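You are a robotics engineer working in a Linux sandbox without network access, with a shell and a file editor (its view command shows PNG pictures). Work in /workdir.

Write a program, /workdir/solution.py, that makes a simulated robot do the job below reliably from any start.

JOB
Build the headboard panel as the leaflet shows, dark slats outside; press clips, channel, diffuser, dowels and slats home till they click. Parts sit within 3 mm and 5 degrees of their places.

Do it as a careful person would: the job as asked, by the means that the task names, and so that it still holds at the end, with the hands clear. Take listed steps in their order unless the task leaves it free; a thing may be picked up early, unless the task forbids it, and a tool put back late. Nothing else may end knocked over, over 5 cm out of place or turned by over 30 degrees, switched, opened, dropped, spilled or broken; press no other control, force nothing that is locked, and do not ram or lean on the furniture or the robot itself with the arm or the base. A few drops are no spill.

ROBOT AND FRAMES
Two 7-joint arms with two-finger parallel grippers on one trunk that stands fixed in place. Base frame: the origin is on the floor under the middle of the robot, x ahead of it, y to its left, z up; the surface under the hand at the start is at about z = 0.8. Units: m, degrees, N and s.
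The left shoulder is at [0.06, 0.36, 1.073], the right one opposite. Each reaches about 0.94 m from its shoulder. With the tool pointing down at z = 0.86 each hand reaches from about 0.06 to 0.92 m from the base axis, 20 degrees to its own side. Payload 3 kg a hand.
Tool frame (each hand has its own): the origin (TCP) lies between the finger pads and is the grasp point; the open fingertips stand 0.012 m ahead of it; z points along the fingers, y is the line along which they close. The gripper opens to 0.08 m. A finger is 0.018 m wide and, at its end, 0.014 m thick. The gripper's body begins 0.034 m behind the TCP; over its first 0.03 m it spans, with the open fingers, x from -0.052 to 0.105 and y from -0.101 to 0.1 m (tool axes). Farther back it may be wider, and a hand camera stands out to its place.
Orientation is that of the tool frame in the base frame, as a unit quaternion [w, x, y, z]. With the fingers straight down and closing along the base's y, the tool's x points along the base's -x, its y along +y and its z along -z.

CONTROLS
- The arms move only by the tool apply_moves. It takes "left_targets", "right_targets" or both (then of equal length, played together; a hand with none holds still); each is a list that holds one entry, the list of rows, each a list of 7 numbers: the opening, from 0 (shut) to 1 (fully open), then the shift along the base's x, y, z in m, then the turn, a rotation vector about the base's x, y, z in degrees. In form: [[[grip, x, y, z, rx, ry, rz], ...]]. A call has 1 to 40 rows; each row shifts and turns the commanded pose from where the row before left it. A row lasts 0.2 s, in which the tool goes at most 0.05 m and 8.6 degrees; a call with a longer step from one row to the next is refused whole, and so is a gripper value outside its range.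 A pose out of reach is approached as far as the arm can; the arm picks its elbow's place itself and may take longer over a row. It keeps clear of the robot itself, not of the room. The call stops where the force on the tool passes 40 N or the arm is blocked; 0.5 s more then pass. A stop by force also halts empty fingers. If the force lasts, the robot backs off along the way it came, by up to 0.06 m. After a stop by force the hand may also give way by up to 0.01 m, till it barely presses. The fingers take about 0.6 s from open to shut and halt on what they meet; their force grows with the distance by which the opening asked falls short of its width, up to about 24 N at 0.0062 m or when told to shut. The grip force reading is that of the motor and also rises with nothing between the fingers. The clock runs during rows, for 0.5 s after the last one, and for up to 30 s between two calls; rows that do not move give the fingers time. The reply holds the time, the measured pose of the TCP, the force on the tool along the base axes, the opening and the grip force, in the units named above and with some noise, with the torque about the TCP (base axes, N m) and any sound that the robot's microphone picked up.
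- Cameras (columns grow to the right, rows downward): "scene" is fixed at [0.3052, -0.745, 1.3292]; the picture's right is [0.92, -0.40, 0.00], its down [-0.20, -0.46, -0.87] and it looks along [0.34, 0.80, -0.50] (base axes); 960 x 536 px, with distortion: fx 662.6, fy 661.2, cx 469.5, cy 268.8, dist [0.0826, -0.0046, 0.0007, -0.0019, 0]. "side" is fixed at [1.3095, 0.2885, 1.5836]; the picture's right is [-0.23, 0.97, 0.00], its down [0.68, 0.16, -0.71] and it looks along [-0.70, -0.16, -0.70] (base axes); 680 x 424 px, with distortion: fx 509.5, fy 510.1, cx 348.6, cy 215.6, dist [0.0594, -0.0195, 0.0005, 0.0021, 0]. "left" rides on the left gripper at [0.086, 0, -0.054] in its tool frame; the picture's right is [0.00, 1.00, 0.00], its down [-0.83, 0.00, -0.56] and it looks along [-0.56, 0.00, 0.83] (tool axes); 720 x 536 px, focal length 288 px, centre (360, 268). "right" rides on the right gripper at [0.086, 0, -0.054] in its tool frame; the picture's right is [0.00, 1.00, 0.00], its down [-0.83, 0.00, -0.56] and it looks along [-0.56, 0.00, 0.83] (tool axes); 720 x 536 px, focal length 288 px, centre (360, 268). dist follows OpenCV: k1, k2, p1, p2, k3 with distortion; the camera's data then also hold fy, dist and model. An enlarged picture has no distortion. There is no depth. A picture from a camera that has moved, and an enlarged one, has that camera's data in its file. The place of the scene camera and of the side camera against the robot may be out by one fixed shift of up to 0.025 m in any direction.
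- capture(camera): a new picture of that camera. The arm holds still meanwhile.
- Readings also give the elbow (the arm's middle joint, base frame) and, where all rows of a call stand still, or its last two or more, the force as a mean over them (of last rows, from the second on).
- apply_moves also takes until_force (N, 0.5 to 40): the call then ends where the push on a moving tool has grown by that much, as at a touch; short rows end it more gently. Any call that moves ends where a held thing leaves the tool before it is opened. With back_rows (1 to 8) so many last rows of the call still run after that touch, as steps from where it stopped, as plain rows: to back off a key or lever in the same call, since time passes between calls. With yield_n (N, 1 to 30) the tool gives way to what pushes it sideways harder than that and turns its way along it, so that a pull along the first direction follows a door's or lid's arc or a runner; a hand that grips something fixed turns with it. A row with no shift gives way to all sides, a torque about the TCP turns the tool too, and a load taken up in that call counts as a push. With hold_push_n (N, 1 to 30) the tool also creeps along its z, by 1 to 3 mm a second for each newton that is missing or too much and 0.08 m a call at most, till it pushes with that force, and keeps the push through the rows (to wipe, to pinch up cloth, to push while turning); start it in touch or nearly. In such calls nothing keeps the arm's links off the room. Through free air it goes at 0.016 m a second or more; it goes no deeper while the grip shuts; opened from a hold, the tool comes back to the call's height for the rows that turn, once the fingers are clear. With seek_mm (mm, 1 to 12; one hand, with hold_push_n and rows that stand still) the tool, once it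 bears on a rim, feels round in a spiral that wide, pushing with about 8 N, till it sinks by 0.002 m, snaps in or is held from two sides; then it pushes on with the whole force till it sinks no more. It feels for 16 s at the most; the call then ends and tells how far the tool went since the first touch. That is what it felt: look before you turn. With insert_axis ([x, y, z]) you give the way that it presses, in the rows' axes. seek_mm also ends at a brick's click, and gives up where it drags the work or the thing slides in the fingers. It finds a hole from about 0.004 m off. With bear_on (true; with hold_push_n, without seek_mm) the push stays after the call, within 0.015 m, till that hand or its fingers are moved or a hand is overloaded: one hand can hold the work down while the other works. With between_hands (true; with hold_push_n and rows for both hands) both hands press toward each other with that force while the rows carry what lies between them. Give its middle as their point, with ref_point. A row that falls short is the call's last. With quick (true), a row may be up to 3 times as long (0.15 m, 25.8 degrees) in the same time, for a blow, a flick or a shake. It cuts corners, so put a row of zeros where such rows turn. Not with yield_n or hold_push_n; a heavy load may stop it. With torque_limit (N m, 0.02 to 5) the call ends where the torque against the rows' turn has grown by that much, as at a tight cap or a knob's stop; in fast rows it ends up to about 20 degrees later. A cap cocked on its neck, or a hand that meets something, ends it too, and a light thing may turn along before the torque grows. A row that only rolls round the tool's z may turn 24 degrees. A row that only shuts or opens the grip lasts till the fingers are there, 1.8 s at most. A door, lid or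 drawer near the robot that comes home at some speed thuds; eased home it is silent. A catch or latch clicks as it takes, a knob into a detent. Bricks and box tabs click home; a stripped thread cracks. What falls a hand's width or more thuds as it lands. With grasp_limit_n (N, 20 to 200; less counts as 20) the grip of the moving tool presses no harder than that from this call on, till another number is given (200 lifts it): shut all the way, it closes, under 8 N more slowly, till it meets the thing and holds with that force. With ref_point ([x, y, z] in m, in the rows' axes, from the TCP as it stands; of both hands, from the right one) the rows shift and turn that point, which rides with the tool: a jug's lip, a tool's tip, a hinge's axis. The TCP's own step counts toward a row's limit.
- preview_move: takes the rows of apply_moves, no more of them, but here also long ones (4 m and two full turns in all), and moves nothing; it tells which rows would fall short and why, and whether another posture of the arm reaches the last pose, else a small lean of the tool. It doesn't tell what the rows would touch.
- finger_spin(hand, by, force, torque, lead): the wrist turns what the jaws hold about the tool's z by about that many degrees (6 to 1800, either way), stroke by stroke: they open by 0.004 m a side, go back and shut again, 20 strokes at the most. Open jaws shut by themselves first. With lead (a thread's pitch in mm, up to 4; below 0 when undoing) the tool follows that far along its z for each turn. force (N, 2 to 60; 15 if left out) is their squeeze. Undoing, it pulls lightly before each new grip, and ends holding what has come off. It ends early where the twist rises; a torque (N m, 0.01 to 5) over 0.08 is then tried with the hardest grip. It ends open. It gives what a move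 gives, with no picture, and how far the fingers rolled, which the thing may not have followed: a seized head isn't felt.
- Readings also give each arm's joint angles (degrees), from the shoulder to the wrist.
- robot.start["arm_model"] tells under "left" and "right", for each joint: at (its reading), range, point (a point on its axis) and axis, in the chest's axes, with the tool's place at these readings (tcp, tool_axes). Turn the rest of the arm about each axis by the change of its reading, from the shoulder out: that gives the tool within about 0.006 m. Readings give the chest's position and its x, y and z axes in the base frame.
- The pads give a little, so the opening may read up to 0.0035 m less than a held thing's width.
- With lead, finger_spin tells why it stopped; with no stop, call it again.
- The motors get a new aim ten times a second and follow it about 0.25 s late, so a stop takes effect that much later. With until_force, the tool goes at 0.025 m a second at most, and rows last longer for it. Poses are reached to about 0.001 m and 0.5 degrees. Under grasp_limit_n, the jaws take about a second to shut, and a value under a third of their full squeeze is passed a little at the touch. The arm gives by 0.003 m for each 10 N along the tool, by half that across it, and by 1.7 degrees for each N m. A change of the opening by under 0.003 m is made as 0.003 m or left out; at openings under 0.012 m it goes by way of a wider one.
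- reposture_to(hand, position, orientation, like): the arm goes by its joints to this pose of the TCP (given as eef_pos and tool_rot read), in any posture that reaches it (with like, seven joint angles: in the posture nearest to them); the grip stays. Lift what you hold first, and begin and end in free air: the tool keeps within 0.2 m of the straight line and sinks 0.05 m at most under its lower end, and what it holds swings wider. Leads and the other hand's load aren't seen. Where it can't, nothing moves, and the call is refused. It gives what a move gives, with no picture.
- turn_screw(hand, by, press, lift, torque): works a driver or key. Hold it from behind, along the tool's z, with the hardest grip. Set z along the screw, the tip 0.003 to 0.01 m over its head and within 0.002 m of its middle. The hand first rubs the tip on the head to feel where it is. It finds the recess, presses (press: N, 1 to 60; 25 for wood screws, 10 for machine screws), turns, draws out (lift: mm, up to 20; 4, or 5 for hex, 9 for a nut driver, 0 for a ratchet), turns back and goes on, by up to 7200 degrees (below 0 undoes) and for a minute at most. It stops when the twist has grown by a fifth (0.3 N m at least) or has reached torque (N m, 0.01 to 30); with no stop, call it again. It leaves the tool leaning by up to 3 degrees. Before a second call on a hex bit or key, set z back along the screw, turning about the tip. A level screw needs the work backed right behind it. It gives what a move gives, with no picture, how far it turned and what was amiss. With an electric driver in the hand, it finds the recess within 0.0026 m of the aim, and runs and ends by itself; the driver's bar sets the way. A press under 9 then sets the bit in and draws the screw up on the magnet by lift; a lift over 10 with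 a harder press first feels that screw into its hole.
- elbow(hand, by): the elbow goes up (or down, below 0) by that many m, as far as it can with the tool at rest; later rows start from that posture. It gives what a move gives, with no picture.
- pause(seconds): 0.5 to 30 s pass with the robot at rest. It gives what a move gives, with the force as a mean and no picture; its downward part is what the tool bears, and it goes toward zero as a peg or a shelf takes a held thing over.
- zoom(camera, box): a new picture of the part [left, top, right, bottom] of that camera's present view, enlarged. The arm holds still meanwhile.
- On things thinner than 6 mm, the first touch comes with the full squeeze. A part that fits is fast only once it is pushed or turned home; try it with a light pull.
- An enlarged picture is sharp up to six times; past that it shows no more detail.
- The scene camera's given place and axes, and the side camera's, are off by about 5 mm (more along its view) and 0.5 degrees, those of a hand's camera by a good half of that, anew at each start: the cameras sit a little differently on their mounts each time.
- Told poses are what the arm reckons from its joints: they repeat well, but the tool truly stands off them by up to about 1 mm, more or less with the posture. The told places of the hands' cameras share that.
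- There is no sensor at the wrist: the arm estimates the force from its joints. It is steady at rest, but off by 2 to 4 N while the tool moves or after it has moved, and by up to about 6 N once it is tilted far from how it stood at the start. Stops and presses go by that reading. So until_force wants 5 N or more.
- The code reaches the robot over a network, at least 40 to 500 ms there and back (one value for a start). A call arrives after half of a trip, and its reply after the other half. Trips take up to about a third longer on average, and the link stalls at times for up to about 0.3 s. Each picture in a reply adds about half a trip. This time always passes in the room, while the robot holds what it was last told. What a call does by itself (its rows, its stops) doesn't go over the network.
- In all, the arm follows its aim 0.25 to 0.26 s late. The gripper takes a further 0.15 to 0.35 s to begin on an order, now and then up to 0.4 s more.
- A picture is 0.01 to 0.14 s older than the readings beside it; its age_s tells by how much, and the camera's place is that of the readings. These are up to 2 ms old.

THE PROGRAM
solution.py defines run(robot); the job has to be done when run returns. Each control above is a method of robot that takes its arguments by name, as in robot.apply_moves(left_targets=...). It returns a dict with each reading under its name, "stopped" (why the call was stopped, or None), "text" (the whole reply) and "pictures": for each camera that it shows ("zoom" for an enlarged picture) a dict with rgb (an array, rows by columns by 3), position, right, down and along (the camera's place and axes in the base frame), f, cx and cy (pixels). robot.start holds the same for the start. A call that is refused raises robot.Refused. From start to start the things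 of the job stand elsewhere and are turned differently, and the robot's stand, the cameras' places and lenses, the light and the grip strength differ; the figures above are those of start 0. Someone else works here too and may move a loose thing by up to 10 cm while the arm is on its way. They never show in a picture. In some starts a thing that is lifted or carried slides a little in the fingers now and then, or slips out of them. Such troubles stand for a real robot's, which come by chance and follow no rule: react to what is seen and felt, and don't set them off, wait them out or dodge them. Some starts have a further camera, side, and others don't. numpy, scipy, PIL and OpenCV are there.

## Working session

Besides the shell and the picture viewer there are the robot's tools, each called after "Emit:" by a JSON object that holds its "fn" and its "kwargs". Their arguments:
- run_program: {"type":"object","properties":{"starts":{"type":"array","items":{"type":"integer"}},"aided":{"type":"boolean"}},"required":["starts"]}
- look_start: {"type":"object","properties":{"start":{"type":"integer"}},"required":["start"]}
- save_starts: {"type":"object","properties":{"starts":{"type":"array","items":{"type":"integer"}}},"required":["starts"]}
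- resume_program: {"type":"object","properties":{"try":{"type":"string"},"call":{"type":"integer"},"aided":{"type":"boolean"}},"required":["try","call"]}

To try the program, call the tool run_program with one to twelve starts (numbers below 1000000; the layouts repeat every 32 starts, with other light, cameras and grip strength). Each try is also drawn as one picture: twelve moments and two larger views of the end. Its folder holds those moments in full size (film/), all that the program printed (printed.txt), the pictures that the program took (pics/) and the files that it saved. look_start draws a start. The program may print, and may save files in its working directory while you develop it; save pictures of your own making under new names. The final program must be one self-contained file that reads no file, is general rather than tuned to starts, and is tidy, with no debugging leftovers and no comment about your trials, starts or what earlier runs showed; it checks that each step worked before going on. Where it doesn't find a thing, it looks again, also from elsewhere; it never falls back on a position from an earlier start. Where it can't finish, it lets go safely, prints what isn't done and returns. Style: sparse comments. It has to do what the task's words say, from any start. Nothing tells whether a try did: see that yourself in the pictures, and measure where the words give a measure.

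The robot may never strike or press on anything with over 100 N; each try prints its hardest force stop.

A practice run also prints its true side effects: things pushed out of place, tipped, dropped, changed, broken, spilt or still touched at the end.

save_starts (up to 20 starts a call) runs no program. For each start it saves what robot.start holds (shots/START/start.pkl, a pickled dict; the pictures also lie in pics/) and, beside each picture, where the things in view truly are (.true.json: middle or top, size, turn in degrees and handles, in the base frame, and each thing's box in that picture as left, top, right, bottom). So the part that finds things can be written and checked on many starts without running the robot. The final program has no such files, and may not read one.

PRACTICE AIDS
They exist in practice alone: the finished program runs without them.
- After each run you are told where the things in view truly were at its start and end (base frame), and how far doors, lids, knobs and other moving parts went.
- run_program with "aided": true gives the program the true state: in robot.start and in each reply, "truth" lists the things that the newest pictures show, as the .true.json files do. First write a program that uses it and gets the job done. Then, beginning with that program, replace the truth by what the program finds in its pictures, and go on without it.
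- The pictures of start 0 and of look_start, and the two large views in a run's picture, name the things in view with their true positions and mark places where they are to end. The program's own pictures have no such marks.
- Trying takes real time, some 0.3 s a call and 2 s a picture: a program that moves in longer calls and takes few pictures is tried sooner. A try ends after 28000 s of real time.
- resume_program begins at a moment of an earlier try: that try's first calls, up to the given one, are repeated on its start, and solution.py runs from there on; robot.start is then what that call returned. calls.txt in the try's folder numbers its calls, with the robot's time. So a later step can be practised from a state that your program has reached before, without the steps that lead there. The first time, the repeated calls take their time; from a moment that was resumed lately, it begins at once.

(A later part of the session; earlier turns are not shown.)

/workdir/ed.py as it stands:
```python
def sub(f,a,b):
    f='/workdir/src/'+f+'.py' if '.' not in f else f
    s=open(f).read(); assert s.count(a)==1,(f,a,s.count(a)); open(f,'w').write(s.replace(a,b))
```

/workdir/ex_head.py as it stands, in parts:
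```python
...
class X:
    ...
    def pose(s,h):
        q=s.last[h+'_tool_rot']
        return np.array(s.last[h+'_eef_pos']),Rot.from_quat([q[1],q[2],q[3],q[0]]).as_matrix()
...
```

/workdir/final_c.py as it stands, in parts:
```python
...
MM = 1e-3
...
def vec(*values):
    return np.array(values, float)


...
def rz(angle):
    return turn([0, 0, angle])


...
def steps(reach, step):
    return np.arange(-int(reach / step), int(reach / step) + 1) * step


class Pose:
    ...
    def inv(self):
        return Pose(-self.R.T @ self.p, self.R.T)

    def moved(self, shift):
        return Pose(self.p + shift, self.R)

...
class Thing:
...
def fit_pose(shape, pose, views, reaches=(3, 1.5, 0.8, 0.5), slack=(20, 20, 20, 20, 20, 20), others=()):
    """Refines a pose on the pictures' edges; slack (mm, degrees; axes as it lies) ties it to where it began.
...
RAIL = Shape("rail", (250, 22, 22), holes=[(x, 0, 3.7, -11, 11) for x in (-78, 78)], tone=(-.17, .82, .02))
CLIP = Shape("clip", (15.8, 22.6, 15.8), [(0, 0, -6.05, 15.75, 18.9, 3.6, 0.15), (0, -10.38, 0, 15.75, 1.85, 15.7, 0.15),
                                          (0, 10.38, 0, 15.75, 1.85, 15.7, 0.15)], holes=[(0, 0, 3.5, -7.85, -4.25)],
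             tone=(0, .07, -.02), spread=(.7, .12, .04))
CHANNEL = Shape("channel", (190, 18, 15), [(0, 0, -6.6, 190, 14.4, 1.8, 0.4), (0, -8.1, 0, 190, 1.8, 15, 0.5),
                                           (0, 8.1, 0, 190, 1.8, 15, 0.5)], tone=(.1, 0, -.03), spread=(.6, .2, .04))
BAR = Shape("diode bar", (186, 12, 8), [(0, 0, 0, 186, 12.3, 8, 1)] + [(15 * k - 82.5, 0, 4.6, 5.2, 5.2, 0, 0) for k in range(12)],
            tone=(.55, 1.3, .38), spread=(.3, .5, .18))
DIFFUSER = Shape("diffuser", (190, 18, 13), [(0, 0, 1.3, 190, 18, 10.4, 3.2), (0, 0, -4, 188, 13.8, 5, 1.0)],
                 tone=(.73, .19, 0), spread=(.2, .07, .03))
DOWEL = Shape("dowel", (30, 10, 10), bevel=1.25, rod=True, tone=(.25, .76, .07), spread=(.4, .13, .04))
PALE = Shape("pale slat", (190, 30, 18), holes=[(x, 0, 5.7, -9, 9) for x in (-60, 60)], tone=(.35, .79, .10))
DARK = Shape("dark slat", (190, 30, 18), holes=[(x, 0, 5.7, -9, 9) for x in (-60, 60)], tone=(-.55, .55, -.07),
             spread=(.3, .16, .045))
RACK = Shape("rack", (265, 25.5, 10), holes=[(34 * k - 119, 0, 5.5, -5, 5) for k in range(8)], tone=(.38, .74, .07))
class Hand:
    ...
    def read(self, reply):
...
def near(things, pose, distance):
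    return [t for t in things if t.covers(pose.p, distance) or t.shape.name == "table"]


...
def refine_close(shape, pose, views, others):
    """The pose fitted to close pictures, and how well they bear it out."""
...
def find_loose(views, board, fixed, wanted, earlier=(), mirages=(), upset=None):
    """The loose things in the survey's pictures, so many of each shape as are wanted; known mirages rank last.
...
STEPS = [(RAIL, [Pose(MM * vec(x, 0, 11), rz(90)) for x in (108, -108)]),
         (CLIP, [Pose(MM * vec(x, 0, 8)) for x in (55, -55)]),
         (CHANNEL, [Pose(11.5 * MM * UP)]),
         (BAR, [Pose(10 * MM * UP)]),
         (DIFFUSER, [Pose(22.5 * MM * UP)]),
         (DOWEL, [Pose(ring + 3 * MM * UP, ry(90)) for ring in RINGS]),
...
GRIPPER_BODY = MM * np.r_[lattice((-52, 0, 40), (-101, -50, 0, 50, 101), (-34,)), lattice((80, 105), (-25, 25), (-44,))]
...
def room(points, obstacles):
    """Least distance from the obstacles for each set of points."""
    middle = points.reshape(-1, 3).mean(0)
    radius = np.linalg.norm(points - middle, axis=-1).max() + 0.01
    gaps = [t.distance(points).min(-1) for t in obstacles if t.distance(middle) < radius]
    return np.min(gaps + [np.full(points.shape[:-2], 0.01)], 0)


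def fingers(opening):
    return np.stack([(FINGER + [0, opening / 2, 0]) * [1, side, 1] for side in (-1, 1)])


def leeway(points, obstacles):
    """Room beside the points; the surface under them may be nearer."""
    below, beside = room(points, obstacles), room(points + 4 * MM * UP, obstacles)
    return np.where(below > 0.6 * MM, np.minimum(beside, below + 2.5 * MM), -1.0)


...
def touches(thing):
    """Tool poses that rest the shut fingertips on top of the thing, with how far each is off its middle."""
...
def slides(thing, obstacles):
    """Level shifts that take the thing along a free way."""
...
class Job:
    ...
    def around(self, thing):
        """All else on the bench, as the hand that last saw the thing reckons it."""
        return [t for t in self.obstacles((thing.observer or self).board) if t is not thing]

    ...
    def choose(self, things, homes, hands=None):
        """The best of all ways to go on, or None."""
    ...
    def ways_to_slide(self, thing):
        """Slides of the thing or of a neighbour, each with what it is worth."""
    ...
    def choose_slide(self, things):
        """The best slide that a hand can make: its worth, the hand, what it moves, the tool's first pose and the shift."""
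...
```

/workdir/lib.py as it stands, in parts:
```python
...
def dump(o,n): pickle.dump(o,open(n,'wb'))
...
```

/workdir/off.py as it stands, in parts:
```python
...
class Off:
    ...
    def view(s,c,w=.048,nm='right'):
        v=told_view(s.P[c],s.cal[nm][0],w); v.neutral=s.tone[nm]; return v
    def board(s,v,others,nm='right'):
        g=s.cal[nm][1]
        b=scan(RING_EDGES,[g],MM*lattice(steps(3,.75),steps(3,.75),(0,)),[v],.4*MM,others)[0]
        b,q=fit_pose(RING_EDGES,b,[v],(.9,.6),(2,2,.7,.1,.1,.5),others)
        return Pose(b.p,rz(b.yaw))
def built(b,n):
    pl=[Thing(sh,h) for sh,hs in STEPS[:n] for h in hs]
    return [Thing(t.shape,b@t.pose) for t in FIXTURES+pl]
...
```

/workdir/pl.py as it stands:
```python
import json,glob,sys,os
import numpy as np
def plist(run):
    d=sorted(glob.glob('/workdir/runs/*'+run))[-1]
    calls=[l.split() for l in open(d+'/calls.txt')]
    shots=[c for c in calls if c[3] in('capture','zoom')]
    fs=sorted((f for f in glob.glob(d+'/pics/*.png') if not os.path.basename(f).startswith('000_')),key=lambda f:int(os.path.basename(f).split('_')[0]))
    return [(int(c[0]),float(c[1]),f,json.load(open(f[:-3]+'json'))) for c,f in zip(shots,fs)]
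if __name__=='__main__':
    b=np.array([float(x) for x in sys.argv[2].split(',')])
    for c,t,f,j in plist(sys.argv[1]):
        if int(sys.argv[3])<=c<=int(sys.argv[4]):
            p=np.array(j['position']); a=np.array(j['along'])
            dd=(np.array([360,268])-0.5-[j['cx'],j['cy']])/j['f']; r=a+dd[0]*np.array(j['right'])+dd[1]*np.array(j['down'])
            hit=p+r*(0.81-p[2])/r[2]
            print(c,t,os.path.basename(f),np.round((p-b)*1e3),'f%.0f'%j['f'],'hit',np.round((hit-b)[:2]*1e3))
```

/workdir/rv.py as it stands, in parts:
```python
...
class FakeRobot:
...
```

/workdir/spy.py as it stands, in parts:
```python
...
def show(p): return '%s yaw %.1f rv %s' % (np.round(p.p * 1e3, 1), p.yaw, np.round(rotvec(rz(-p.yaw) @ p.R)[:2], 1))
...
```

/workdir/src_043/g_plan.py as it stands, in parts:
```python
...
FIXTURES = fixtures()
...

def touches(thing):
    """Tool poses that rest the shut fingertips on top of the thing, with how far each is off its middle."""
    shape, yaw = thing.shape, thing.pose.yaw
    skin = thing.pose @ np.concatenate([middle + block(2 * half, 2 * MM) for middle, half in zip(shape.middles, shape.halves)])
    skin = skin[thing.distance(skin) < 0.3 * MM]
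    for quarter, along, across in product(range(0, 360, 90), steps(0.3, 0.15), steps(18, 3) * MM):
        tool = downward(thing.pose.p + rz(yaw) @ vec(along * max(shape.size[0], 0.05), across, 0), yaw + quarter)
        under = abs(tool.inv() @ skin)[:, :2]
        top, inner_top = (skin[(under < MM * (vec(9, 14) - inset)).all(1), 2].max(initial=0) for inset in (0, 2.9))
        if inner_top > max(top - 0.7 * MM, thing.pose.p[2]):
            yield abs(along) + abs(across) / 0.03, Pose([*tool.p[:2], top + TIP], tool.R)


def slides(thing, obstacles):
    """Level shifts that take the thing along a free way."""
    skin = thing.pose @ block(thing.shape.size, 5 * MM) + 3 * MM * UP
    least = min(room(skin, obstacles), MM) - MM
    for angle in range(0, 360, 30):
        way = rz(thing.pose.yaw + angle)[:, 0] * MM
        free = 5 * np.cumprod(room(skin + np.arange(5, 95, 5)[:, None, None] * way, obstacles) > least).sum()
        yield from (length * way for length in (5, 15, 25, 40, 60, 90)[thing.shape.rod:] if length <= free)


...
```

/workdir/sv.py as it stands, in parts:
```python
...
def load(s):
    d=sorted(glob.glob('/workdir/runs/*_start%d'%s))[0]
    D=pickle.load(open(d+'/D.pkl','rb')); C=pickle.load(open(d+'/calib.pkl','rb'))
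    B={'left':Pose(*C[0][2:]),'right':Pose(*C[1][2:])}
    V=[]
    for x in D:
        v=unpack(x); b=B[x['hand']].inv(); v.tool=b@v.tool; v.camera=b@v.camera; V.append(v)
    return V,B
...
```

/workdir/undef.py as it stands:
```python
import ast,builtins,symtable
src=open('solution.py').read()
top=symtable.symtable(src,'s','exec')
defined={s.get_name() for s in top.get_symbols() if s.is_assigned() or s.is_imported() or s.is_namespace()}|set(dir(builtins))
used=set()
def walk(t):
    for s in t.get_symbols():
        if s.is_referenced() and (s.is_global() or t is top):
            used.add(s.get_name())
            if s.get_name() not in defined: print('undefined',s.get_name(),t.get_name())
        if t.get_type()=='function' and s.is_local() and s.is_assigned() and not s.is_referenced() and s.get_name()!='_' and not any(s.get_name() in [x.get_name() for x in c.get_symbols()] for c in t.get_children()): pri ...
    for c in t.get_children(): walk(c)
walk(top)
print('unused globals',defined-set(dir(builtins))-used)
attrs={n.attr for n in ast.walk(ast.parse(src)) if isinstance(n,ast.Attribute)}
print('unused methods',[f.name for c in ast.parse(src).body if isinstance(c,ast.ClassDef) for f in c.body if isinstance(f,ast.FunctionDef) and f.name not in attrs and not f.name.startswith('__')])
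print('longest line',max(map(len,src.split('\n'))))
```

View /workdir/m.png

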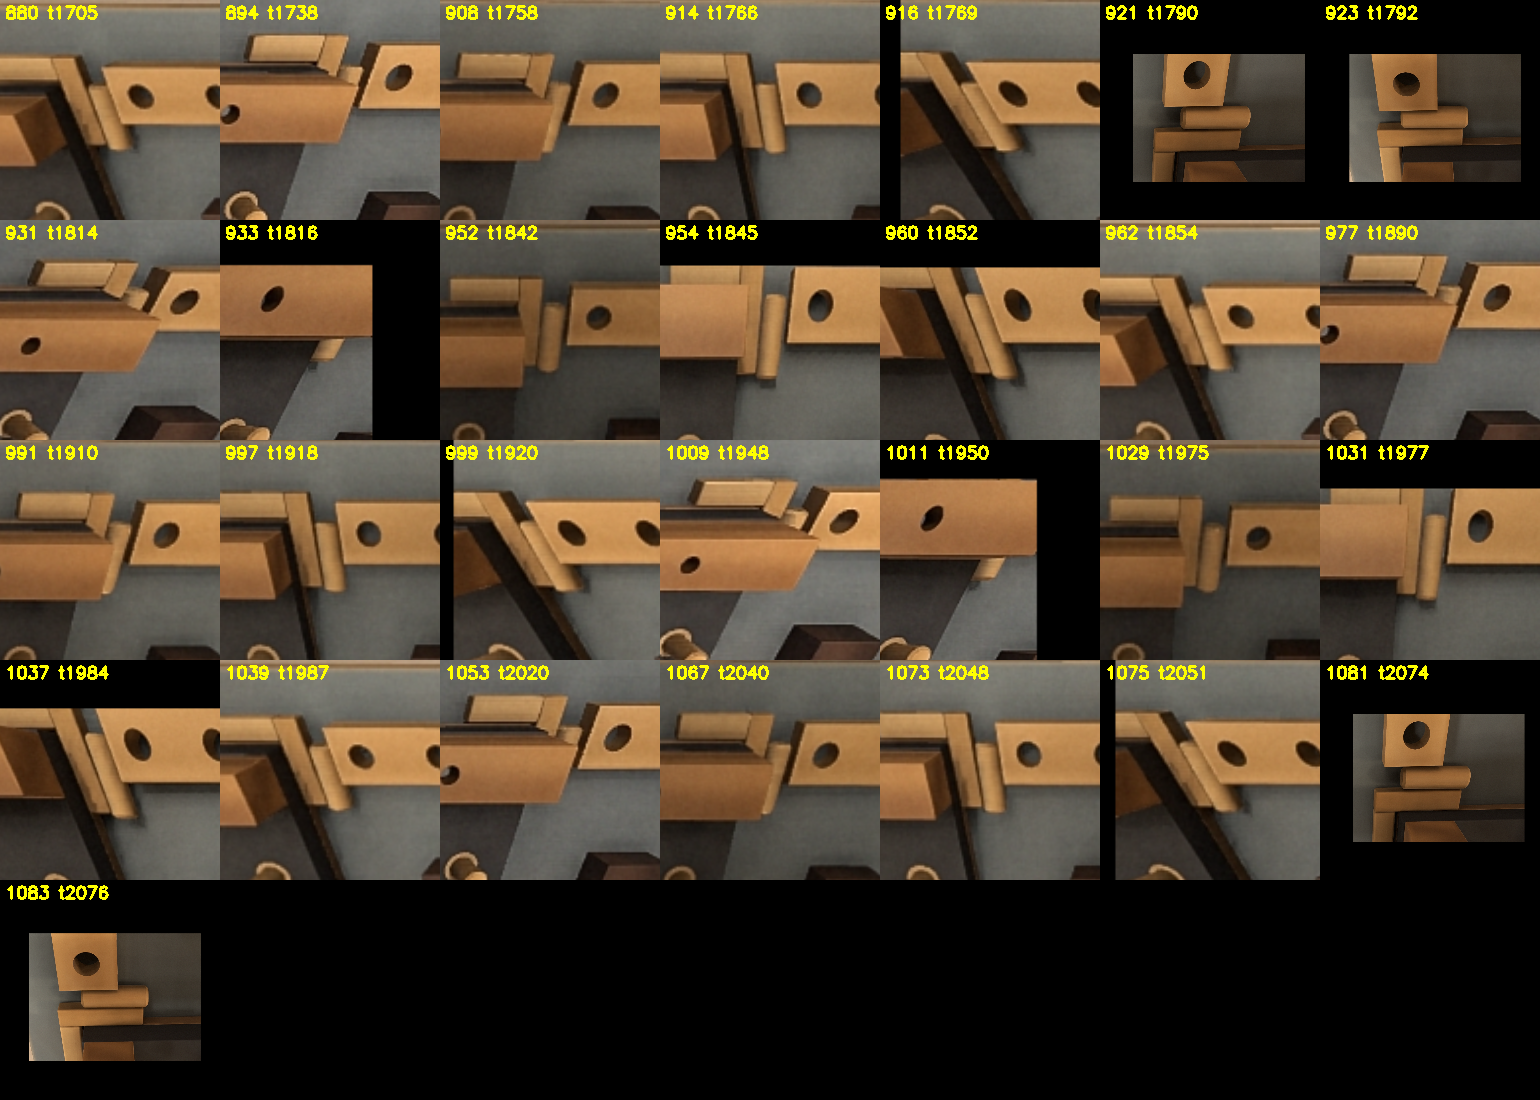

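```bash
cd /workdir && grep -h -B3 -A3 " slide " runs/*start207/log.txt runs/*start239/log.txt | cut -c1-170 | head -70; sed -n 1,60p rv.py; cat t25.py
```

```text
 730 --- advance dowel 1 cpu 124
 734 inspect right dowel [-127.8 -111.6   -9.7] yaw 80.8 rv [-2.8 20. ] moved 12.2 worth 0.66 last 0.74
 734 --- advance dowel 1 cpu 137
 734 slide right dowel [-127.8 -111.6   -9.7] yaw 80.8 rv [-2.8 20. ] by [-46.5  37.9   0. ] at [-14.7   2.1  18.5]
 739    slid [-47.2  37.1  -2.3] [ 0.   0.1 -0.7]
 743 board right  [-0.2  0.2 -0.3] yaw 0.08 q 0.77
 757 board left  [0.2 0.3 0.2] yaw 0.01 q 0.63
--
 768 --- advance dowel 1 cpu 180
 772 inspect right dowel [-127.7 -111.7  -10.3] yaw 82.1 rv [-2.8 17.3] moved 11.3 worth 0.67 last 0.76
 772 --- advance dowel 1 cpu 191
 772 slide right dowel [-127.7 -111.7  -10.3] yaw 82.1 rv [-2.8 17.3] by [-36.9 -47.3   0. ] at [-6.5  5.  21. ]
 778    slid [-38.6 -49.4  -2.9] [-0.2  0.4 -0.1]
 783 board right  [-0.1  0.1 -0.4] yaw 0.06 q 0.73
 797 board left  [0.1 0.3 0. ] yaw -0.00 q 0.71
--
 808 --- advance dowel 1 cpu 237
 812 inspect right dowel [-127.  -111.5  -10.4] yaw 82.1 rv [-1.  16.8] moved 8.6 worth 0.68 last 0.78
 812 --- advance dowel 1 cpu 250
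 812 slide right dowel [-127.  -111.5  -10.4] yaw 82.1 rv [-1.  16.8] by [-47.3  36.9   0. ] at [-13.4   5.7  18.6]
 818    slid [-48.2  37.2  -2.2] [ 0.4  0.5 -0.2]
 822 board right  [-0.1 -0.2 -0.5] yaw 0.08 q 0.75
 836 board left  [0.  0.4 0.2] yaw 0.02 q 0.70
--
 848 --- advance dowel 1 cpu 297
 852 inspect right dowel [-127.6 -111.5  -10.6] yaw 82.6 rv [-1.1 16.2] moved 7.6 worth 0.68 last 0.78
 852 --- advance dowel 1 cpu 311
 852 slide right dowel [-127.6 -111.5  -10.6] yaw 82.6 rv [-1.1 16.2] by [-36.5 -47.6   0. ] at [-13.2   2.6  18.5]
 861    slid [-38.6 -46.6  -2.2] [-0.2  2.8 -1.7]
 866 board right  [-0.2  0.2 -0.4] yaw 0.09 q 0.76
 880 board left  [0.2 0.2 0.1] yaw 0.02 q 0.68
--
 891 --- advance dowel 1 cpu 360
 895 inspect right dowel [-126.9 -111.7  -10.5] yaw 82.4 rv [-1.2 16.3] moved 11.5 worth 0.69 last 0.75
 895 --- advance dowel 1 cpu 375
 895 slide right dowel [-126.9 -111.7  -10.5] yaw 82.4 rv [-1.2 16.3] by [-47.5  36.6   0. ] at [-13.2   2.6  18.5]
 899    slid [-48.2  36.4  -2. ] [ 0.  -0.6 -1.1]
 903 board right  [-0.5  0.  -0.5] yaw 0.08 q 0.73
 918 board left  [ 0.3  0.2 -0. ] yaw 0.01 q 0.70
--
 976 --- advance dowel 1 cpu 475
 980 inspect left dowel [-103.6  141.8  -13.2] yaw 178.5 rv [0. 0.] moved 8.8 worth 0.89 last 0.81
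 980 --- advance dowel 1 cpu 481
 980 slide left dowel [-103.6  141.8  -13.2] yaw 178.5 rv [0. 0.] by [-60.    1.6   0. ] at [-0.   6.  17.4]
 986    slid [-59.7   0.9   1.7] [ 1.4 -1.4 13.9]
 991 board right  [-0.4  0.1 -0.5] yaw 0.10 q 0.74
1006 board left  [-0.1  0.   0.1] yaw 0.00 q 0.68
--
 831 --- advance dowel 1 cpu 93
 835 inspect left dowel [-103.9  141.8  -13.1] yaw -1.4 rv [0. 0.] moved 0.4 worth 0.92 last 0.82
 835 --- advance dowel 1 cpu 98
 835 slide left dowel [-103.9  141.8  -13.1] yaw -1.4 rv [0. 0.] by [-60.    1.5   0. ] at [-0.   0.  17.4]
 840    slid [-12.    0.3  -0.4] [ 0.3 -2.3  2. ]
 845 board right  [-0.2  0.1 -0.4] yaw 0.01 q 0.75
 859 board left  [ 0.5  0.2 -0. ] yaw 0.01 q 0.71
--
 870 --- advance dowel 1 cpu 107
 874 inspect left dowel [-103.9  141.9  -13.1] yaw -1.4 rv [0. 0.] moved 0.9 worth 0.91 last 0.88
 874 --- advance dowel 1 cpu 113
 874 slide left dowel [-103.9  141.9  -13.1] yaw -1.4 rv [0. 0.] by [-60.    1.5   0. ] at [-0.  -6.  17.4]
 879    slid [-41.2   1.5  -0.3] [-0.4 -1.1  1.4]
 884 board right  [-0.5  0.3 -0.4] yaw 0.01 q 0.78
 898 board left  [0.3 0.2 0.1] yaw 0.01 q 0.70
from dev import *
from PIL import Image
def rundir(r):
    return r if '/' in r else sorted(glob.glob('/workdir/runs/*'+r))[-1]
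def metas(r):
    out=[]
    with open(rundir(r)+'/views.pkl','rb') as f:
        while True:
            try: out.append(pickle.load(f))
            except EOFError: break
    fs=sorted((f for f in glob.glob(rundir(r)+'/pics/*.png') if not os.path.basename(f).startswith('000_')),key=lambda f:int(os.path.basename(f).split('_')[0]))
    for d,f in zip(out[::-1],fs[::-1]): d['file']=f
    return out
def getview(r,d,off=0):
    d=dict(d); d['rgb']=np.array(Image.open(d['file']).convert('RGB'))
    v=unpack(d); v.neutral=d['neutral']; v.call=d['call']
    v.board=None if d['board'] is None else Pose(*d['board'])
    v.load=None if d['load'] is None else Thing(NAMES[d['load'][0]],Pose(*d['load'][1:]))
    return v
def views(r,a,b=None,off=0):
    return [getview(r,d,off) for d in metas(r) if a<=d['call']<=(b or a)]
def save(ims,cols=2,name='m.png',w=720):
    ims=[cv2.resize(i,(w,int(w*ims[0].shape[0]/ims[0].shape[1])),interpolation=cv2.INTER_AREA) for i in ims]
    while len(ims)%cols: ims.append(ims[0]*0)
    Image.fromarray(np.vstack([np.hstack(ims[i:i+cols]) for i in range(0,len(ims),cols)])).save('/workdir/'+name)
def logpose(r,call,word='inspect'):
    line=[l for l in open(rundir(r)+'/log.txt') if l.startswith('%4d %s'%(call,word))][0]
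    p=vec(*map(float,line.split('[')[1].split(']')[0].split()))*MM; yaw=float(line.split('yaw')[1].split()[0]); rv_=[float(x) for x in line.split('[')[2].split(']')[0].split()]
    return Pose(p,rz(yaw)@turn(rv_+[0]))
class FakeRobot:
    Refused=KeyError
    def __init__(s): s.start=pickle.load(open('/workdir/shots/2/start.pkl','rb'))
def offjob(r,call):
    job=Job(FakeRobot()); load_state(job,rundir(r)+'/state_%04d.pkl'%call)
    for h in job.hands: h.pose=h.aim
    return job
def openhomes(job,shape):
    return [h for s,hs in STEPS if s is shape for h in hs if not any(np.allclose(t.pose.p,h.p) for t in job.placed)]
from rv import *
from tb import descr
import time
r='042_start25'; job=offjob(r,503)
job.loose=[t for t in job.loose if not t.shape.rod or (job.board.inv()@t.pose.p)[0]>-.1]
for t in job.loose: print(t.shape.name,show(job.board.inv()@t.pose))
homes=openhomes(job,DOWEL)
for k in range(4):
    ts=[t for t in job.loose if t.shape.rod]
    if not ts: break
    t0=time.time(); p=job.choose(ts,homes)
    if p: print(show(job.board.inv()@p[2].pose),descr(job,p),'opening',p[3].opening); job.loose.remove(p[2])
    else:
        w,h,m,tool,shift=job.choose_slide(ts); print('slide',w,h and h.name,m and m.shape.name,m and show(job.board.inv()@m.pose),shift)
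        m.pose=m.pose.moved(shift)
    print(time.time()-t0)
```

```bash
cd /workdir && cat > t303.py <<'E'
from off import *
from rv import FakeRobot
import time,os
if not os.path.exists('t303.pkl'):
    o=Off('045_start303')
    views=[o.view(c,.08,'right') for c in range(894,905,2)]+[o.view(c,.08,'left') for c in range(908,919,2)]
    b=o.cal['left'][1]
    L=find_loose(views,b,built(b,5),{RACK:1,RAIL:0,CLIP:0,CHANNEL:0,BAR:0,DIFFUSER:0,DOWEL:0,PALE:2,DARK:2})
    close=[o.view(c,.07,'left') for c in (921,923)]
    g=b@Pose(MM*vec(-104,142,-13))
    d,w=refine_close(DOWEL,g,close,near(built(b,5)+L,g,.045))
    L.append(Thing(DOWEL,d,w))
    pickle.dump(([(t.shape.name,t.pose.p,t.pose.R) for t in L],b.p,b.R),open('t303.pkl','wb'))
L,bp,bR=pickle.load(open('t303.pkl','rb')); b=Pose(bp,bR)
job=Job(FakeRobot()); job.board=b
for h in job.hands: h.board=b
job.loose=[Thing(NAMES[n],Pose(p,R)) for n,p,R in L]
job.placed=[Thing(sh,h) for sh,hs in STEPS[:5] for h in hs]+[Thing(DOWEL,h) for h in STEPS[5][1][:7]]
for t in job.loose: print(t.shape.name,show(b.inv()@t.pose))
d=job.loose[-1]; d.observer=job.hands[1]
if __name__=='__main__':
    print('choose',job.choose([d],STEPS[5][1][7:]))
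    print('slides',[np.round(s@b.R/MM) for s in slides(d,job.around(d))])
    for w,m,s in job.ways_to_slide(d): print('%.2f'%w,m.shape.name,s@b.R/MM)
    obs=job.around(d)
    for off,tool in touches(d):
        l=leeway(tool@fingers(0).reshape(-1,3),obs); r=room(tool@GRIPPER_BODY,obs)
        if l>-.0005: print('%.2f'%off,show(b.inv()@tool),'%.1f %.1f'%(l/MM,r/MM))
    t=time.time(); w,h,m,tool,s=job.choose_slide([d]); print(w,h and h.name,s,time.time()-t)
E
python3 t303.py; grep -n " slid\| inspect\|picked\|survey" runs/*start239/log.txt | tail -22 | cut -c1-200
```

```text
rack [-114.7  280.3  -13.1] yaw 90.0 rv [ 0. -0.]
pale slat [ 35.3 255.1  -9.1] yaw -0.0 rv [0. 0.]
pale slat [104.1 459.6 -18. ] yaw 178.7 rv [-0. -0.]
dark slat [ 35.2 190.   -9.1] yaw -0.0 rv [-0.  0.]
dark slat [  7.1 355.2  -9. ] yaw 2.1 rv [0. 0.]
dowel [-103.7  141.7  -13. ] yaw -1.4 rv [-0.  0.]
choose None
slides [array([15., -0.,  0.]), array([25., -1.,  0.]), array([40., -1.,  0.]), array([60., -1.,  0.]), array([90., -2.,  0.]), array([-15.,   0.,   0.]), array([-25.,   1.,   0.]), array([-40.,   1.,   0.]), array([-60.,   1.,   0.]), array([-90.,   2.,   0.])]
-0.03 dowel [15.   -0.37  0.  ]
0.04 dowel [24.99 -0.61  0.  ]
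1.25 dowel [39.99 -0.98  0.  ]
1.46 dowel [59.98 -1.47  0.  ]
1.34 dowel [89.97 -2.2   0.  ]
1.04 dowel [-15.     0.37   0.  ]
1.15 dowel [-24.99   0.61   0.  ]
0.70 [-88.4 153.4   4.4] yaw 178.6 rv [180.  -0.] 0.6 10.0
0.50 [-118.8  136.1    4.4] yaw -91.4 rv [180.  -0.] 1.7 10.0
0.35 [-111.3  135.9    4.4] yaw -91.4 rv [180.  -0.] 1.6 10.0
0.20 [-103.9  135.8    4.4] yaw -91.4 rv [180.  -0.] 1.4 10.0
0.35 [-96.4 135.6   4.4] yaw -91.4 rv [180.  -0.] 1.2 10.0
0.50 [-88.9 135.4   4.4] yaw -91.4 rv [180.  -0.] 1.0 10.0
0.70 [-88.4 153.4   4.4] yaw -1.4 rv [180.   0.] 0.6 10.0
0.50 [-118.8  136.1    4.4] yaw 88.6 rv [180.  -0.] 1.7 10.0
0.35 [-111.3  135.9    4.4] yaw 88.6 rv [180.  -0.] 1.6 10.0
0.20 [-103.9  135.8    4.4] yaw 88.6 rv [180.  -0.] 1.4 10.0
0.35 [-96.4 135.6   4.4] yaw 88.6 rv [180.  -0.] 1.2 10.0
0.50 [-88.9 135.4   4.4] yaw 88.6 rv [180.  -0.] 1.0 10.0
0.8444056090233191 left [-0.02  0.    0.  ] 2.223710060119629
257: 831 survey [('rack', -115, 280, -13, 0.96), ('pale slat', 35, 255, -9, 0.94), ('pale slat', 104, 460, -18, 0.9), ('dark slat', 35, 190, -9, 0.91), ('dark slat', 7, 355, -9, 0.87), ('dowel', -104,
259: 835 inspect left dowel [-103.9  141.8  -13.1] yaw -1.4 rv [0. 0.] moved 0.4 worth 0.92 last 0.82
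261: 835 slide left dowel [-103.9  141.8  -13.1] yaw -1.4 rv [0. 0.] by [-60.    1.5   0. ] at [-0.   0.  17.4]
262: 840    slid [-12.    0.3  -0.4] [ 0.3 -2.3  2. ]
265: 870 survey [('rack', -115, 280, -13, 0.96), ('pale slat', 35, 255, -9, 0.94), ('pale slat', 104, 460, -18, 0.91), ('dark slat', 35, 190, -9, 0.9), ('dark slat', 7, 355, -9, 0.87), ('dowel', -104,
267: 874 inspect left dowel [-103.9  141.9  -13.1] yaw -1.4 rv [0. 0.] moved 0.9 worth 0.91 last 0.88
269: 874 slide left dowel [-103.9  141.9  -13.1] yaw -1.4 rv [0. 0.] by [-60.    1.5   0. ] at [-0.  -6.  17.4]
270: 879    slid [-41.2   1.5  -0.3] [-0.4 -1.1  1.4]
273: 909 survey [('rack', -115, 280, -13, 0.96), ('pale slat', 35, 255, -9, 0.94), ('pale slat', 104, 460, -18, 0.91), ('dark slat', 35, 190, -9, 0.9), ('dark slat', 7, 355, -9, 0.87), ('dowel', -129,
275: 913 inspect left dowel [-129.1  141.6  -13.1] yaw -1.8 rv [0. 0.] moved 0.5 worth 0.91 last 0.88
277: 918 picked left dowel width 8.4 of 10.0 off [ 0.3 -0.  -0.2]
295: 965 inspect left pale slat [ 34.9 255.1  -9.1] yaw -0.0 rv [-0.  0.] moved 0.2 worth 0.95 last 0.94
297: 968 picked left pale slat width 29.3 of 30.0 off [ 0.2 -0.1 -0.5]
306: 993 inspect left pale slat [103.9 460.  -17.8] yaw -1.3 rv [-0.  0.] moved 0.5 worth 0.92 last 0.93
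309: 997 inspect left pale slat [104.1 460.2 -17.8] yaw -1.3 rv [180.  -0.] moved 0.3 worth 0.90 last 0.93
314:1033 survey [('rack', -115, 280, -13, 0.96), ('pale slat', 104, 460, -18, 0.89), ('dark slat', 35, 190, -9, 0.91), ('dark slat', 7, 355, -9, 0.87)]
316:1037 inspect left pale slat [103.9 459.8 -17.8] yaw -1.3 rv [-0.  0.] moved 0.4 worth 0.92 last 0.93
318:1042 picked left pale slat width 29.3 of 30.0 off [0.1 0.2 0.1]
329:1066 inspect left dark slat [ 34.8 190.2  -8.7] yaw -0.0 rv [-0.  0.] moved 0.3 worth 0.92 last 0.91
331:1070 picked left dark slat width 29.3 of 30.0 off [ 0.2 -0.2 -0.5]
342:1097 inspect left dark slat [  6.8 355.1  -8.9] yaw 2.1 rv [-0.  0.] moved 0.1 worth 0.93 last 0.91
344:1103 picked left dark slat width 29.3 of 30.0 off [-0.  -0.7 -0.2]
```

```bash
cd /workdir && cat > t303b.py <<'E'
from t303 import *
rng=np.random.default_rng(1); base=[t.pose for t in job.loose]
for k in range(10):
    for t,p in zip(job.loose,base):
        t.pose=Pose(p.p+rng.normal(0,1,3)*MM*vec(.4,.4,.25),rz(rng.normal(0,1 if t.shape.rod else .1))@p.R)
    t0=time.time(); w,h,m,tool,s=job.choose_slide([d]); print('%.2f'%w,h and h.name,s if s is None else np.round(s@b.R/MM),tool and np.round(b.inv()@tool.p/MM,1),'%.1fs'%(time.time()-t0))
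E
python3 t303b.py | tail -10 > a1.txt &
sleep 4; python3 - <<'E'
from ed import sub
sub('g_plan', "steps(0.3, 0.15), steps(18, 3) * MM):", "steps(0.3, 0.15), steps(18, 1.5 if shape.rod else 3) * MM):")
E
python3 t303b.py | tail -10 > a2.txt; wait; cat a1.txt; echo; cat a2.txt
```

```text
0.99 left [40. -0.  0.] [-103.7  135.6    4.7] 2.7s
0.84 left [-25.   1.   0.] [-103.9  135.8    4.4] 2.8s
0.85 left [-25.   1.   0.] [-104.5  135.9    4.7] 2.8s
0.71 left [-25.   2.   0.] [-111.6  136.1    4.7] 2.6s
1.00 left [40. -1.  0.] [-104.1  135.9    4.1] 2.7s
1.37 left [60. -2.  0.] [-104.1  142.3    4.4] 2.6s
1.38 left [60. -1.  0.] [-103.4  142.     4.9] 2.6s
1.23 left [60. -0.  0.] [-104.3  135.8    4.3] 2.5s
0.71 left [-25.   1.   0.] [-111.6  135.9    4.4] 2.7s
0.85 left [-25.   1.   0.] [-104.5  136.1    4.2] 2.8s

1.29 left [60. -0.  0.] [-103.7  137.1    4.7] 2.9s
0.84 left [-25.   1.   0.] [-103.9  135.8    4.4] 3.0s
1.05 left [60. -2.  0.] [-112.   137.6    4.7] 3.0s
0.71 left [-25.   2.   0.] [-111.6  136.1    4.7] 3.3s
1.24 left [60. -1.  0.] [-104.   137.4    4.1] 3.0s
1.37 left [60. -2.  0.] [-104.1  142.3    4.4] 3.3s
1.38 left [60. -1.  0.] [-103.4  142.     4.9] 3.2s
1.28 left [60. -0.  0.] [-104.3  137.3    4.3] 2.9s
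0.71 left [-25.   1.   0.] [-111.6  135.9    4.4] 3.1s
0.85 left [-25.   1.   0.] [-104.5  136.1    4.2] 3.2s
```

```bash
cd /workdir && cat > t303c.py <<'E'
from t303 import *
import re
o=Off('045_start303')
v=o.view(908,.08,'left'); b2=o.board(v,built(b,5)[len(FIXTURES):],'left'); print('board now',(b2.p-b.p)/MM,b2.yaw-b.yaw)
close=[o.view(c,.07,'left') for c in (921,923)]
rack=job.loose[0]; r0=rack.pose
r1=fit_pose(RACK,r0,close,(2,1),(1,1.5,1.5,3,.5,.5),[d])[0]; print('rack',show(b.inv()@r1))
fine=touches
src=open('src/g_plan.py').read(); code=src[src.index('def touches'):src.index('def slides')].replace('1.5 if shape.rod else 3','3'); g=dict(job.choose_slide.__func__.__globals__); exec(code,g)
G=job.choose_slide.__func__.__globals__
for name,f in (('old',g['touches']),('new',fine)):
    G['touches']=f
    for dy in (0,.5,1,1.5):
        job.hands[1].board=b.moved(vec(0,dy*MM,0)); rack.pose=r1
        w,h,m,tool,s=job.choose_slide([d]); print(name,dy,'%.2f'%w,s if s is None else np.round(s@b.R/MM),tool and np.round(b.inv()@tool.p/MM,1))
E
python3 t303c.py | tail -10
```

```text
board now [ 1.36  0.77 -0.23] -0.03135052459251635
rack [-114.7  280.3  -12.9] yaw 90.0 rv [-0.1 -0.2]
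old 0 0.84 [-25.   1.   0.] [-103.9  135.8    4.4]
old 0.5 -2.50 None None
old 1 -2.50 None None
old 1.5 -2.50 None None
new 0 1.21 [60. -1.  0.] [-103.8  137.3    4.4]
new 0.5 1.00 [40. -1.  0.] [-103.8  137.3    4.4]
new 1 0.91 [-25.   1.   0.] [-103.8  137.3    4.4]
new 1.5 0.91 [-25.   1.   0.] [-103.8  137.3    4.4]
```

```bash
cd /workdir && ls && cmp solution.py final_c.py && echo same && cat build.sh && diff -r src src_043 | head -80
```

```text
__pycache__
a1.txt
a2.txt
a3.txt
brink.py
build.sh
cal1.py
cal2.py
cal3.py
cal4.py
cal5.py
calib_0.pkl
calib_2.pkl
crop.py
dev.py
dims.py
dims2.py
drops.py
dry.py
e1.py
ed.py
edge.py
ev.py
ex1.py
ex10.py
ex2.py
ex3.py
ex4.py
ex5.py
ex6.py
ex7.py
ex8.py
ex9.py
ex_head.py
ex_util.py
final_a.py
final_b.py
final_c.py
flips.py
kin.py
lastpic.py
lay.py
lg.sh
lib.py
m.png
m1.png
m2.png
montage.py
off.py
pc.py
pics
pl.py
pm.py
resume.txt
runs
rv.py
shots
slides.py
sol_020.py
sol_021.py
sol_022.py
sol_024.py
sol_031.py
solution.py
spy.py
src
src_024
src_031
src_033
src_042
src_043
st.py
start0
stop5.py
sv.py
sw.py
t.py
t2.py
t25.py
t278.py
t286.py
t303.pkl
t303.py
t303b.py
t303c.py
tb.py
tboard.py
tcol.py
tf.py
tg.py
theld.py
tins.py
tins2.py
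tins3.py
tmem.py
treg.py
tsurvey.py
tup.py
undef.py
v1.py
v2.py
same
#!/bin/bash
# build.sh: dev build (with spy.py); build.sh final: strips the DEV lines
cd /workdir
if [ "$1" = final ]; then cat src/[a-y]_*.py | sed -E 's/^( +)  ([^ ].*)  # DEV2$/\1\2/' | grep -v '# DEV$' > solution.py
else cat src/[a-y]_*.py spy.py "$@" > solution.py; fi
python3 -m py_compile solution.py
diff -r src/e_find.py src_043/e_find.py
213,214c213
<     swings = [view.tool @ Pose([0, 0, 0], ry(angle)) for angle in (steps(12, 1.5) if shape.long else steps(24, 6))]
<     pivots = [swing @ held for swing in swings]
---
>     pivots = [view.tool @ Pose([0, 0, 0], ry(angle)) @ held for angle in (steps(12, 1.5) if shape.long else steps(24, 6))]
219,222d217
<     if shape.long:
<         # The part may have been moved lengthwise just before it was gripped.
<         places = [swing @ Pose([x, *held.p[1:]], held.R) for x in steps(0.08, 0.02) for swing in swings]
<         tries += scan(shape, places, shifts[abs(shifts @ view.tool.R[:, 0]) < 10.5 * MM], [view], 0.7 * MM, count=3)
225,226c220,221
<     moves = np.minimum([abs((p.p - tries[0].p) @ view.tool.R) for p, _ in fits], 0.03)
<     doubts = 0.03 * (np.arange(len(fits)) > 0) + np.linalg.norm(moves * (20 if shape.rod else vec(1, 0, 12)), axis=1)
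---
>     doubts = [0.03 * (k > 0) + np.linalg.norm((p.p - tries[0].p) @ view.tool.R * (20 if shape.rod else vec(1, 0, 12)))
>               for k, (p, _) in enumerate(fits)]
diff -r src/g_plan.py src_043/g_plan.py
200c200
<     for quarter, along, across in product(range(0, 360, 90), steps(0.3, 0.15), steps(18, 1.5 if shape.rod else 3) * MM):
---
>     for quarter, along, across in product(range(0, 360, 90), steps(0.3, 0.15), steps(18, 3) * MM):
diff -r src/h_job.py src_043/h_job.py
444,445d443
<             if abs(load.pose.p[0]) > (0.075 if load.shape is RAIL else 0.045):
<                 return False
551c549
<             if gaps is None and tried.felt and shape is not BAR:
---
>             if gaps is None and tried.felt:
559c557
<             elif astray and not (clicks and tried.felt) or step is None or shape is BAR:
---
>             elif astray or step is None or shape is BAR:
565,566d562
<                 if clicks and tried.felt and abs(proud) <= 2.2:
<                     break
```

```bash
cd /workdir && ls -la --time-style=full-iso runs | tail -12 && ls -la --time-style=full-iso final_c.py && ls -la --time-style=full-iso runs/045* | head -30 && ./build.sh final && python3 undef.py | grep -v 'unused local'; diff solution.py final_c.py
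```

```text
drwxr-xr-x   4 agent agent 4096 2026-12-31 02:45:22.534947566 +0000 044_start278
drwxr-xr-x   4 agent agent 4096 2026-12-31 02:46:13.038949980 +0000 044_start286
drwxr-xr-x   4 agent agent 4096 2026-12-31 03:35:26.631091181 +0000 045_start288
drwxr-xr-x   4 agent agent 4096 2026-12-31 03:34:55.427089689 +0000 045_start289
drwxr-xr-x   4 agent agent 4096 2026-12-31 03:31:54.839081056 +0000 045_start291
drwxr-xr-x   4 agent agent 4096 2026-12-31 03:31:00.399078453 +0000 045_start293
drwxr-xr-x   4 agent agent 4096 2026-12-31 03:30:16.103076335 +0000 045_start295
drwxr-xr-x   4 agent agent 4096 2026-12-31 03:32:50.487083716 +0000 045_start297
drwxr-xr-x   4 agent agent 4096 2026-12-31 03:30:45.227077728 +0000 045_start300
drwxr-xr-x   4 agent agent 4096 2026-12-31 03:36:20.647093763 +0000 045_start301
drwxr-xr-x   4 agent agent 4096 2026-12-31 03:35:01.747089991 +0000 045_start303
drwxr-xr-x   4 agent agent 4096 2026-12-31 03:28:47.547072102 +0000 045_start306
-rw-r--r-- 1 agent agent 102350 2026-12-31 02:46:40.174036773 +0000 final_c.py
runs/045_start288:
total 1656
drwxr-xr-x   4 agent agent    4096 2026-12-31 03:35:26.631091181 +0000 .
drwxr-xr-x 115 agent agent    4096 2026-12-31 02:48:34.190956728 +0000 ..
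-rw-r--r--   1 agent agent   21912 1970-01-01 00:00:00.000000000 +0000 calls.txt
drwxr-xr-x   2 agent agent    4096 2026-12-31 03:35:26.419091171 +0000 film
-rw-r--r--   1 agent agent 1537610 1970-01-01 00:00:00.000000000 +0000 film.png
drwxr-xr-x   2 agent agent   12288 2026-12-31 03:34:33.741243655 +0000 pics
-rw-r--r--   1 agent agent      60 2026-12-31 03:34:38.223088866 +0000 printed.txt
-rw-r--r--   1 agent agent  102350 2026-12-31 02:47:20.832293508 +0000 solution.py

runs/045_start289:
total 1684
drwxr-xr-x   4 agent agent    4096 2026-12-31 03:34:55.427089689 +0000 .
drwxr-xr-x 115 agent agent    4096 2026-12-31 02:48:34.190956728 +0000 ..
-rw-r--r--   1 agent agent   20792 1970-01-01 00:00:00.000000000 +0000 calls.txt
drwxr-xr-x   2 agent agent    4096 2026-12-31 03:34:55.131089675 +0000 film
-rw-r--r--   1 agent agent 1568426 1970-01-01 00:00:00.000000000 +0000 film.png
drwxr-xr-x   2 agent agent   12288 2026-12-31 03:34:02.182939010 +0000 pics
-rw-r--r--   1 agent agent      24 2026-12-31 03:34:06.495087350 +0000 printed.txt
-rw-r--r--   1 agent agent  102350 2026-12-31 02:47:57.013118832 +0000 solution.py

runs/045_start291:
total 1644
drwxr-xr-x   4 agent agent    4096 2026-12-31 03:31:54.839081056 +0000 .
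drwxr-xr-x 115 agent agent    4096 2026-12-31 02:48:34.190956728 +0000 ..
-rw-r--r--   1 agent agent   21741 1970-01-01 00:00:00.000000000 +0000 calls.txt
drwxr-xr-x   2 agent agent    4096 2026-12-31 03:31:54.391081034 +0000 film
-rw-r--r--   1 agent agent 1525584 1970-01-01 00:00:00.000000000 +0000 film.png
drwxr-xr-x   2 agent agent   12288 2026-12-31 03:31:05.813751990 +0000 pics
undefined self top
unused globals {'run', '_'}
unused methods []
longest line 144
1223c1223
<     for quarter, along, across in product(range(0, 360, 90), steps(0.3, 0.15), steps(18, 1.5 if shape.rod else 3) * MM):
---
>     for quarter, along, across in product(range(0, 360, 90), steps(0.3, 0.15), steps(18, 3) * MM):
```

```bash
cd /workdir && cp solution.py final_d.py; ls runs | grep -E 'start(335|322|326|330|334|339|340|341|343|344)$'; echo checked
```

```text
checked
```

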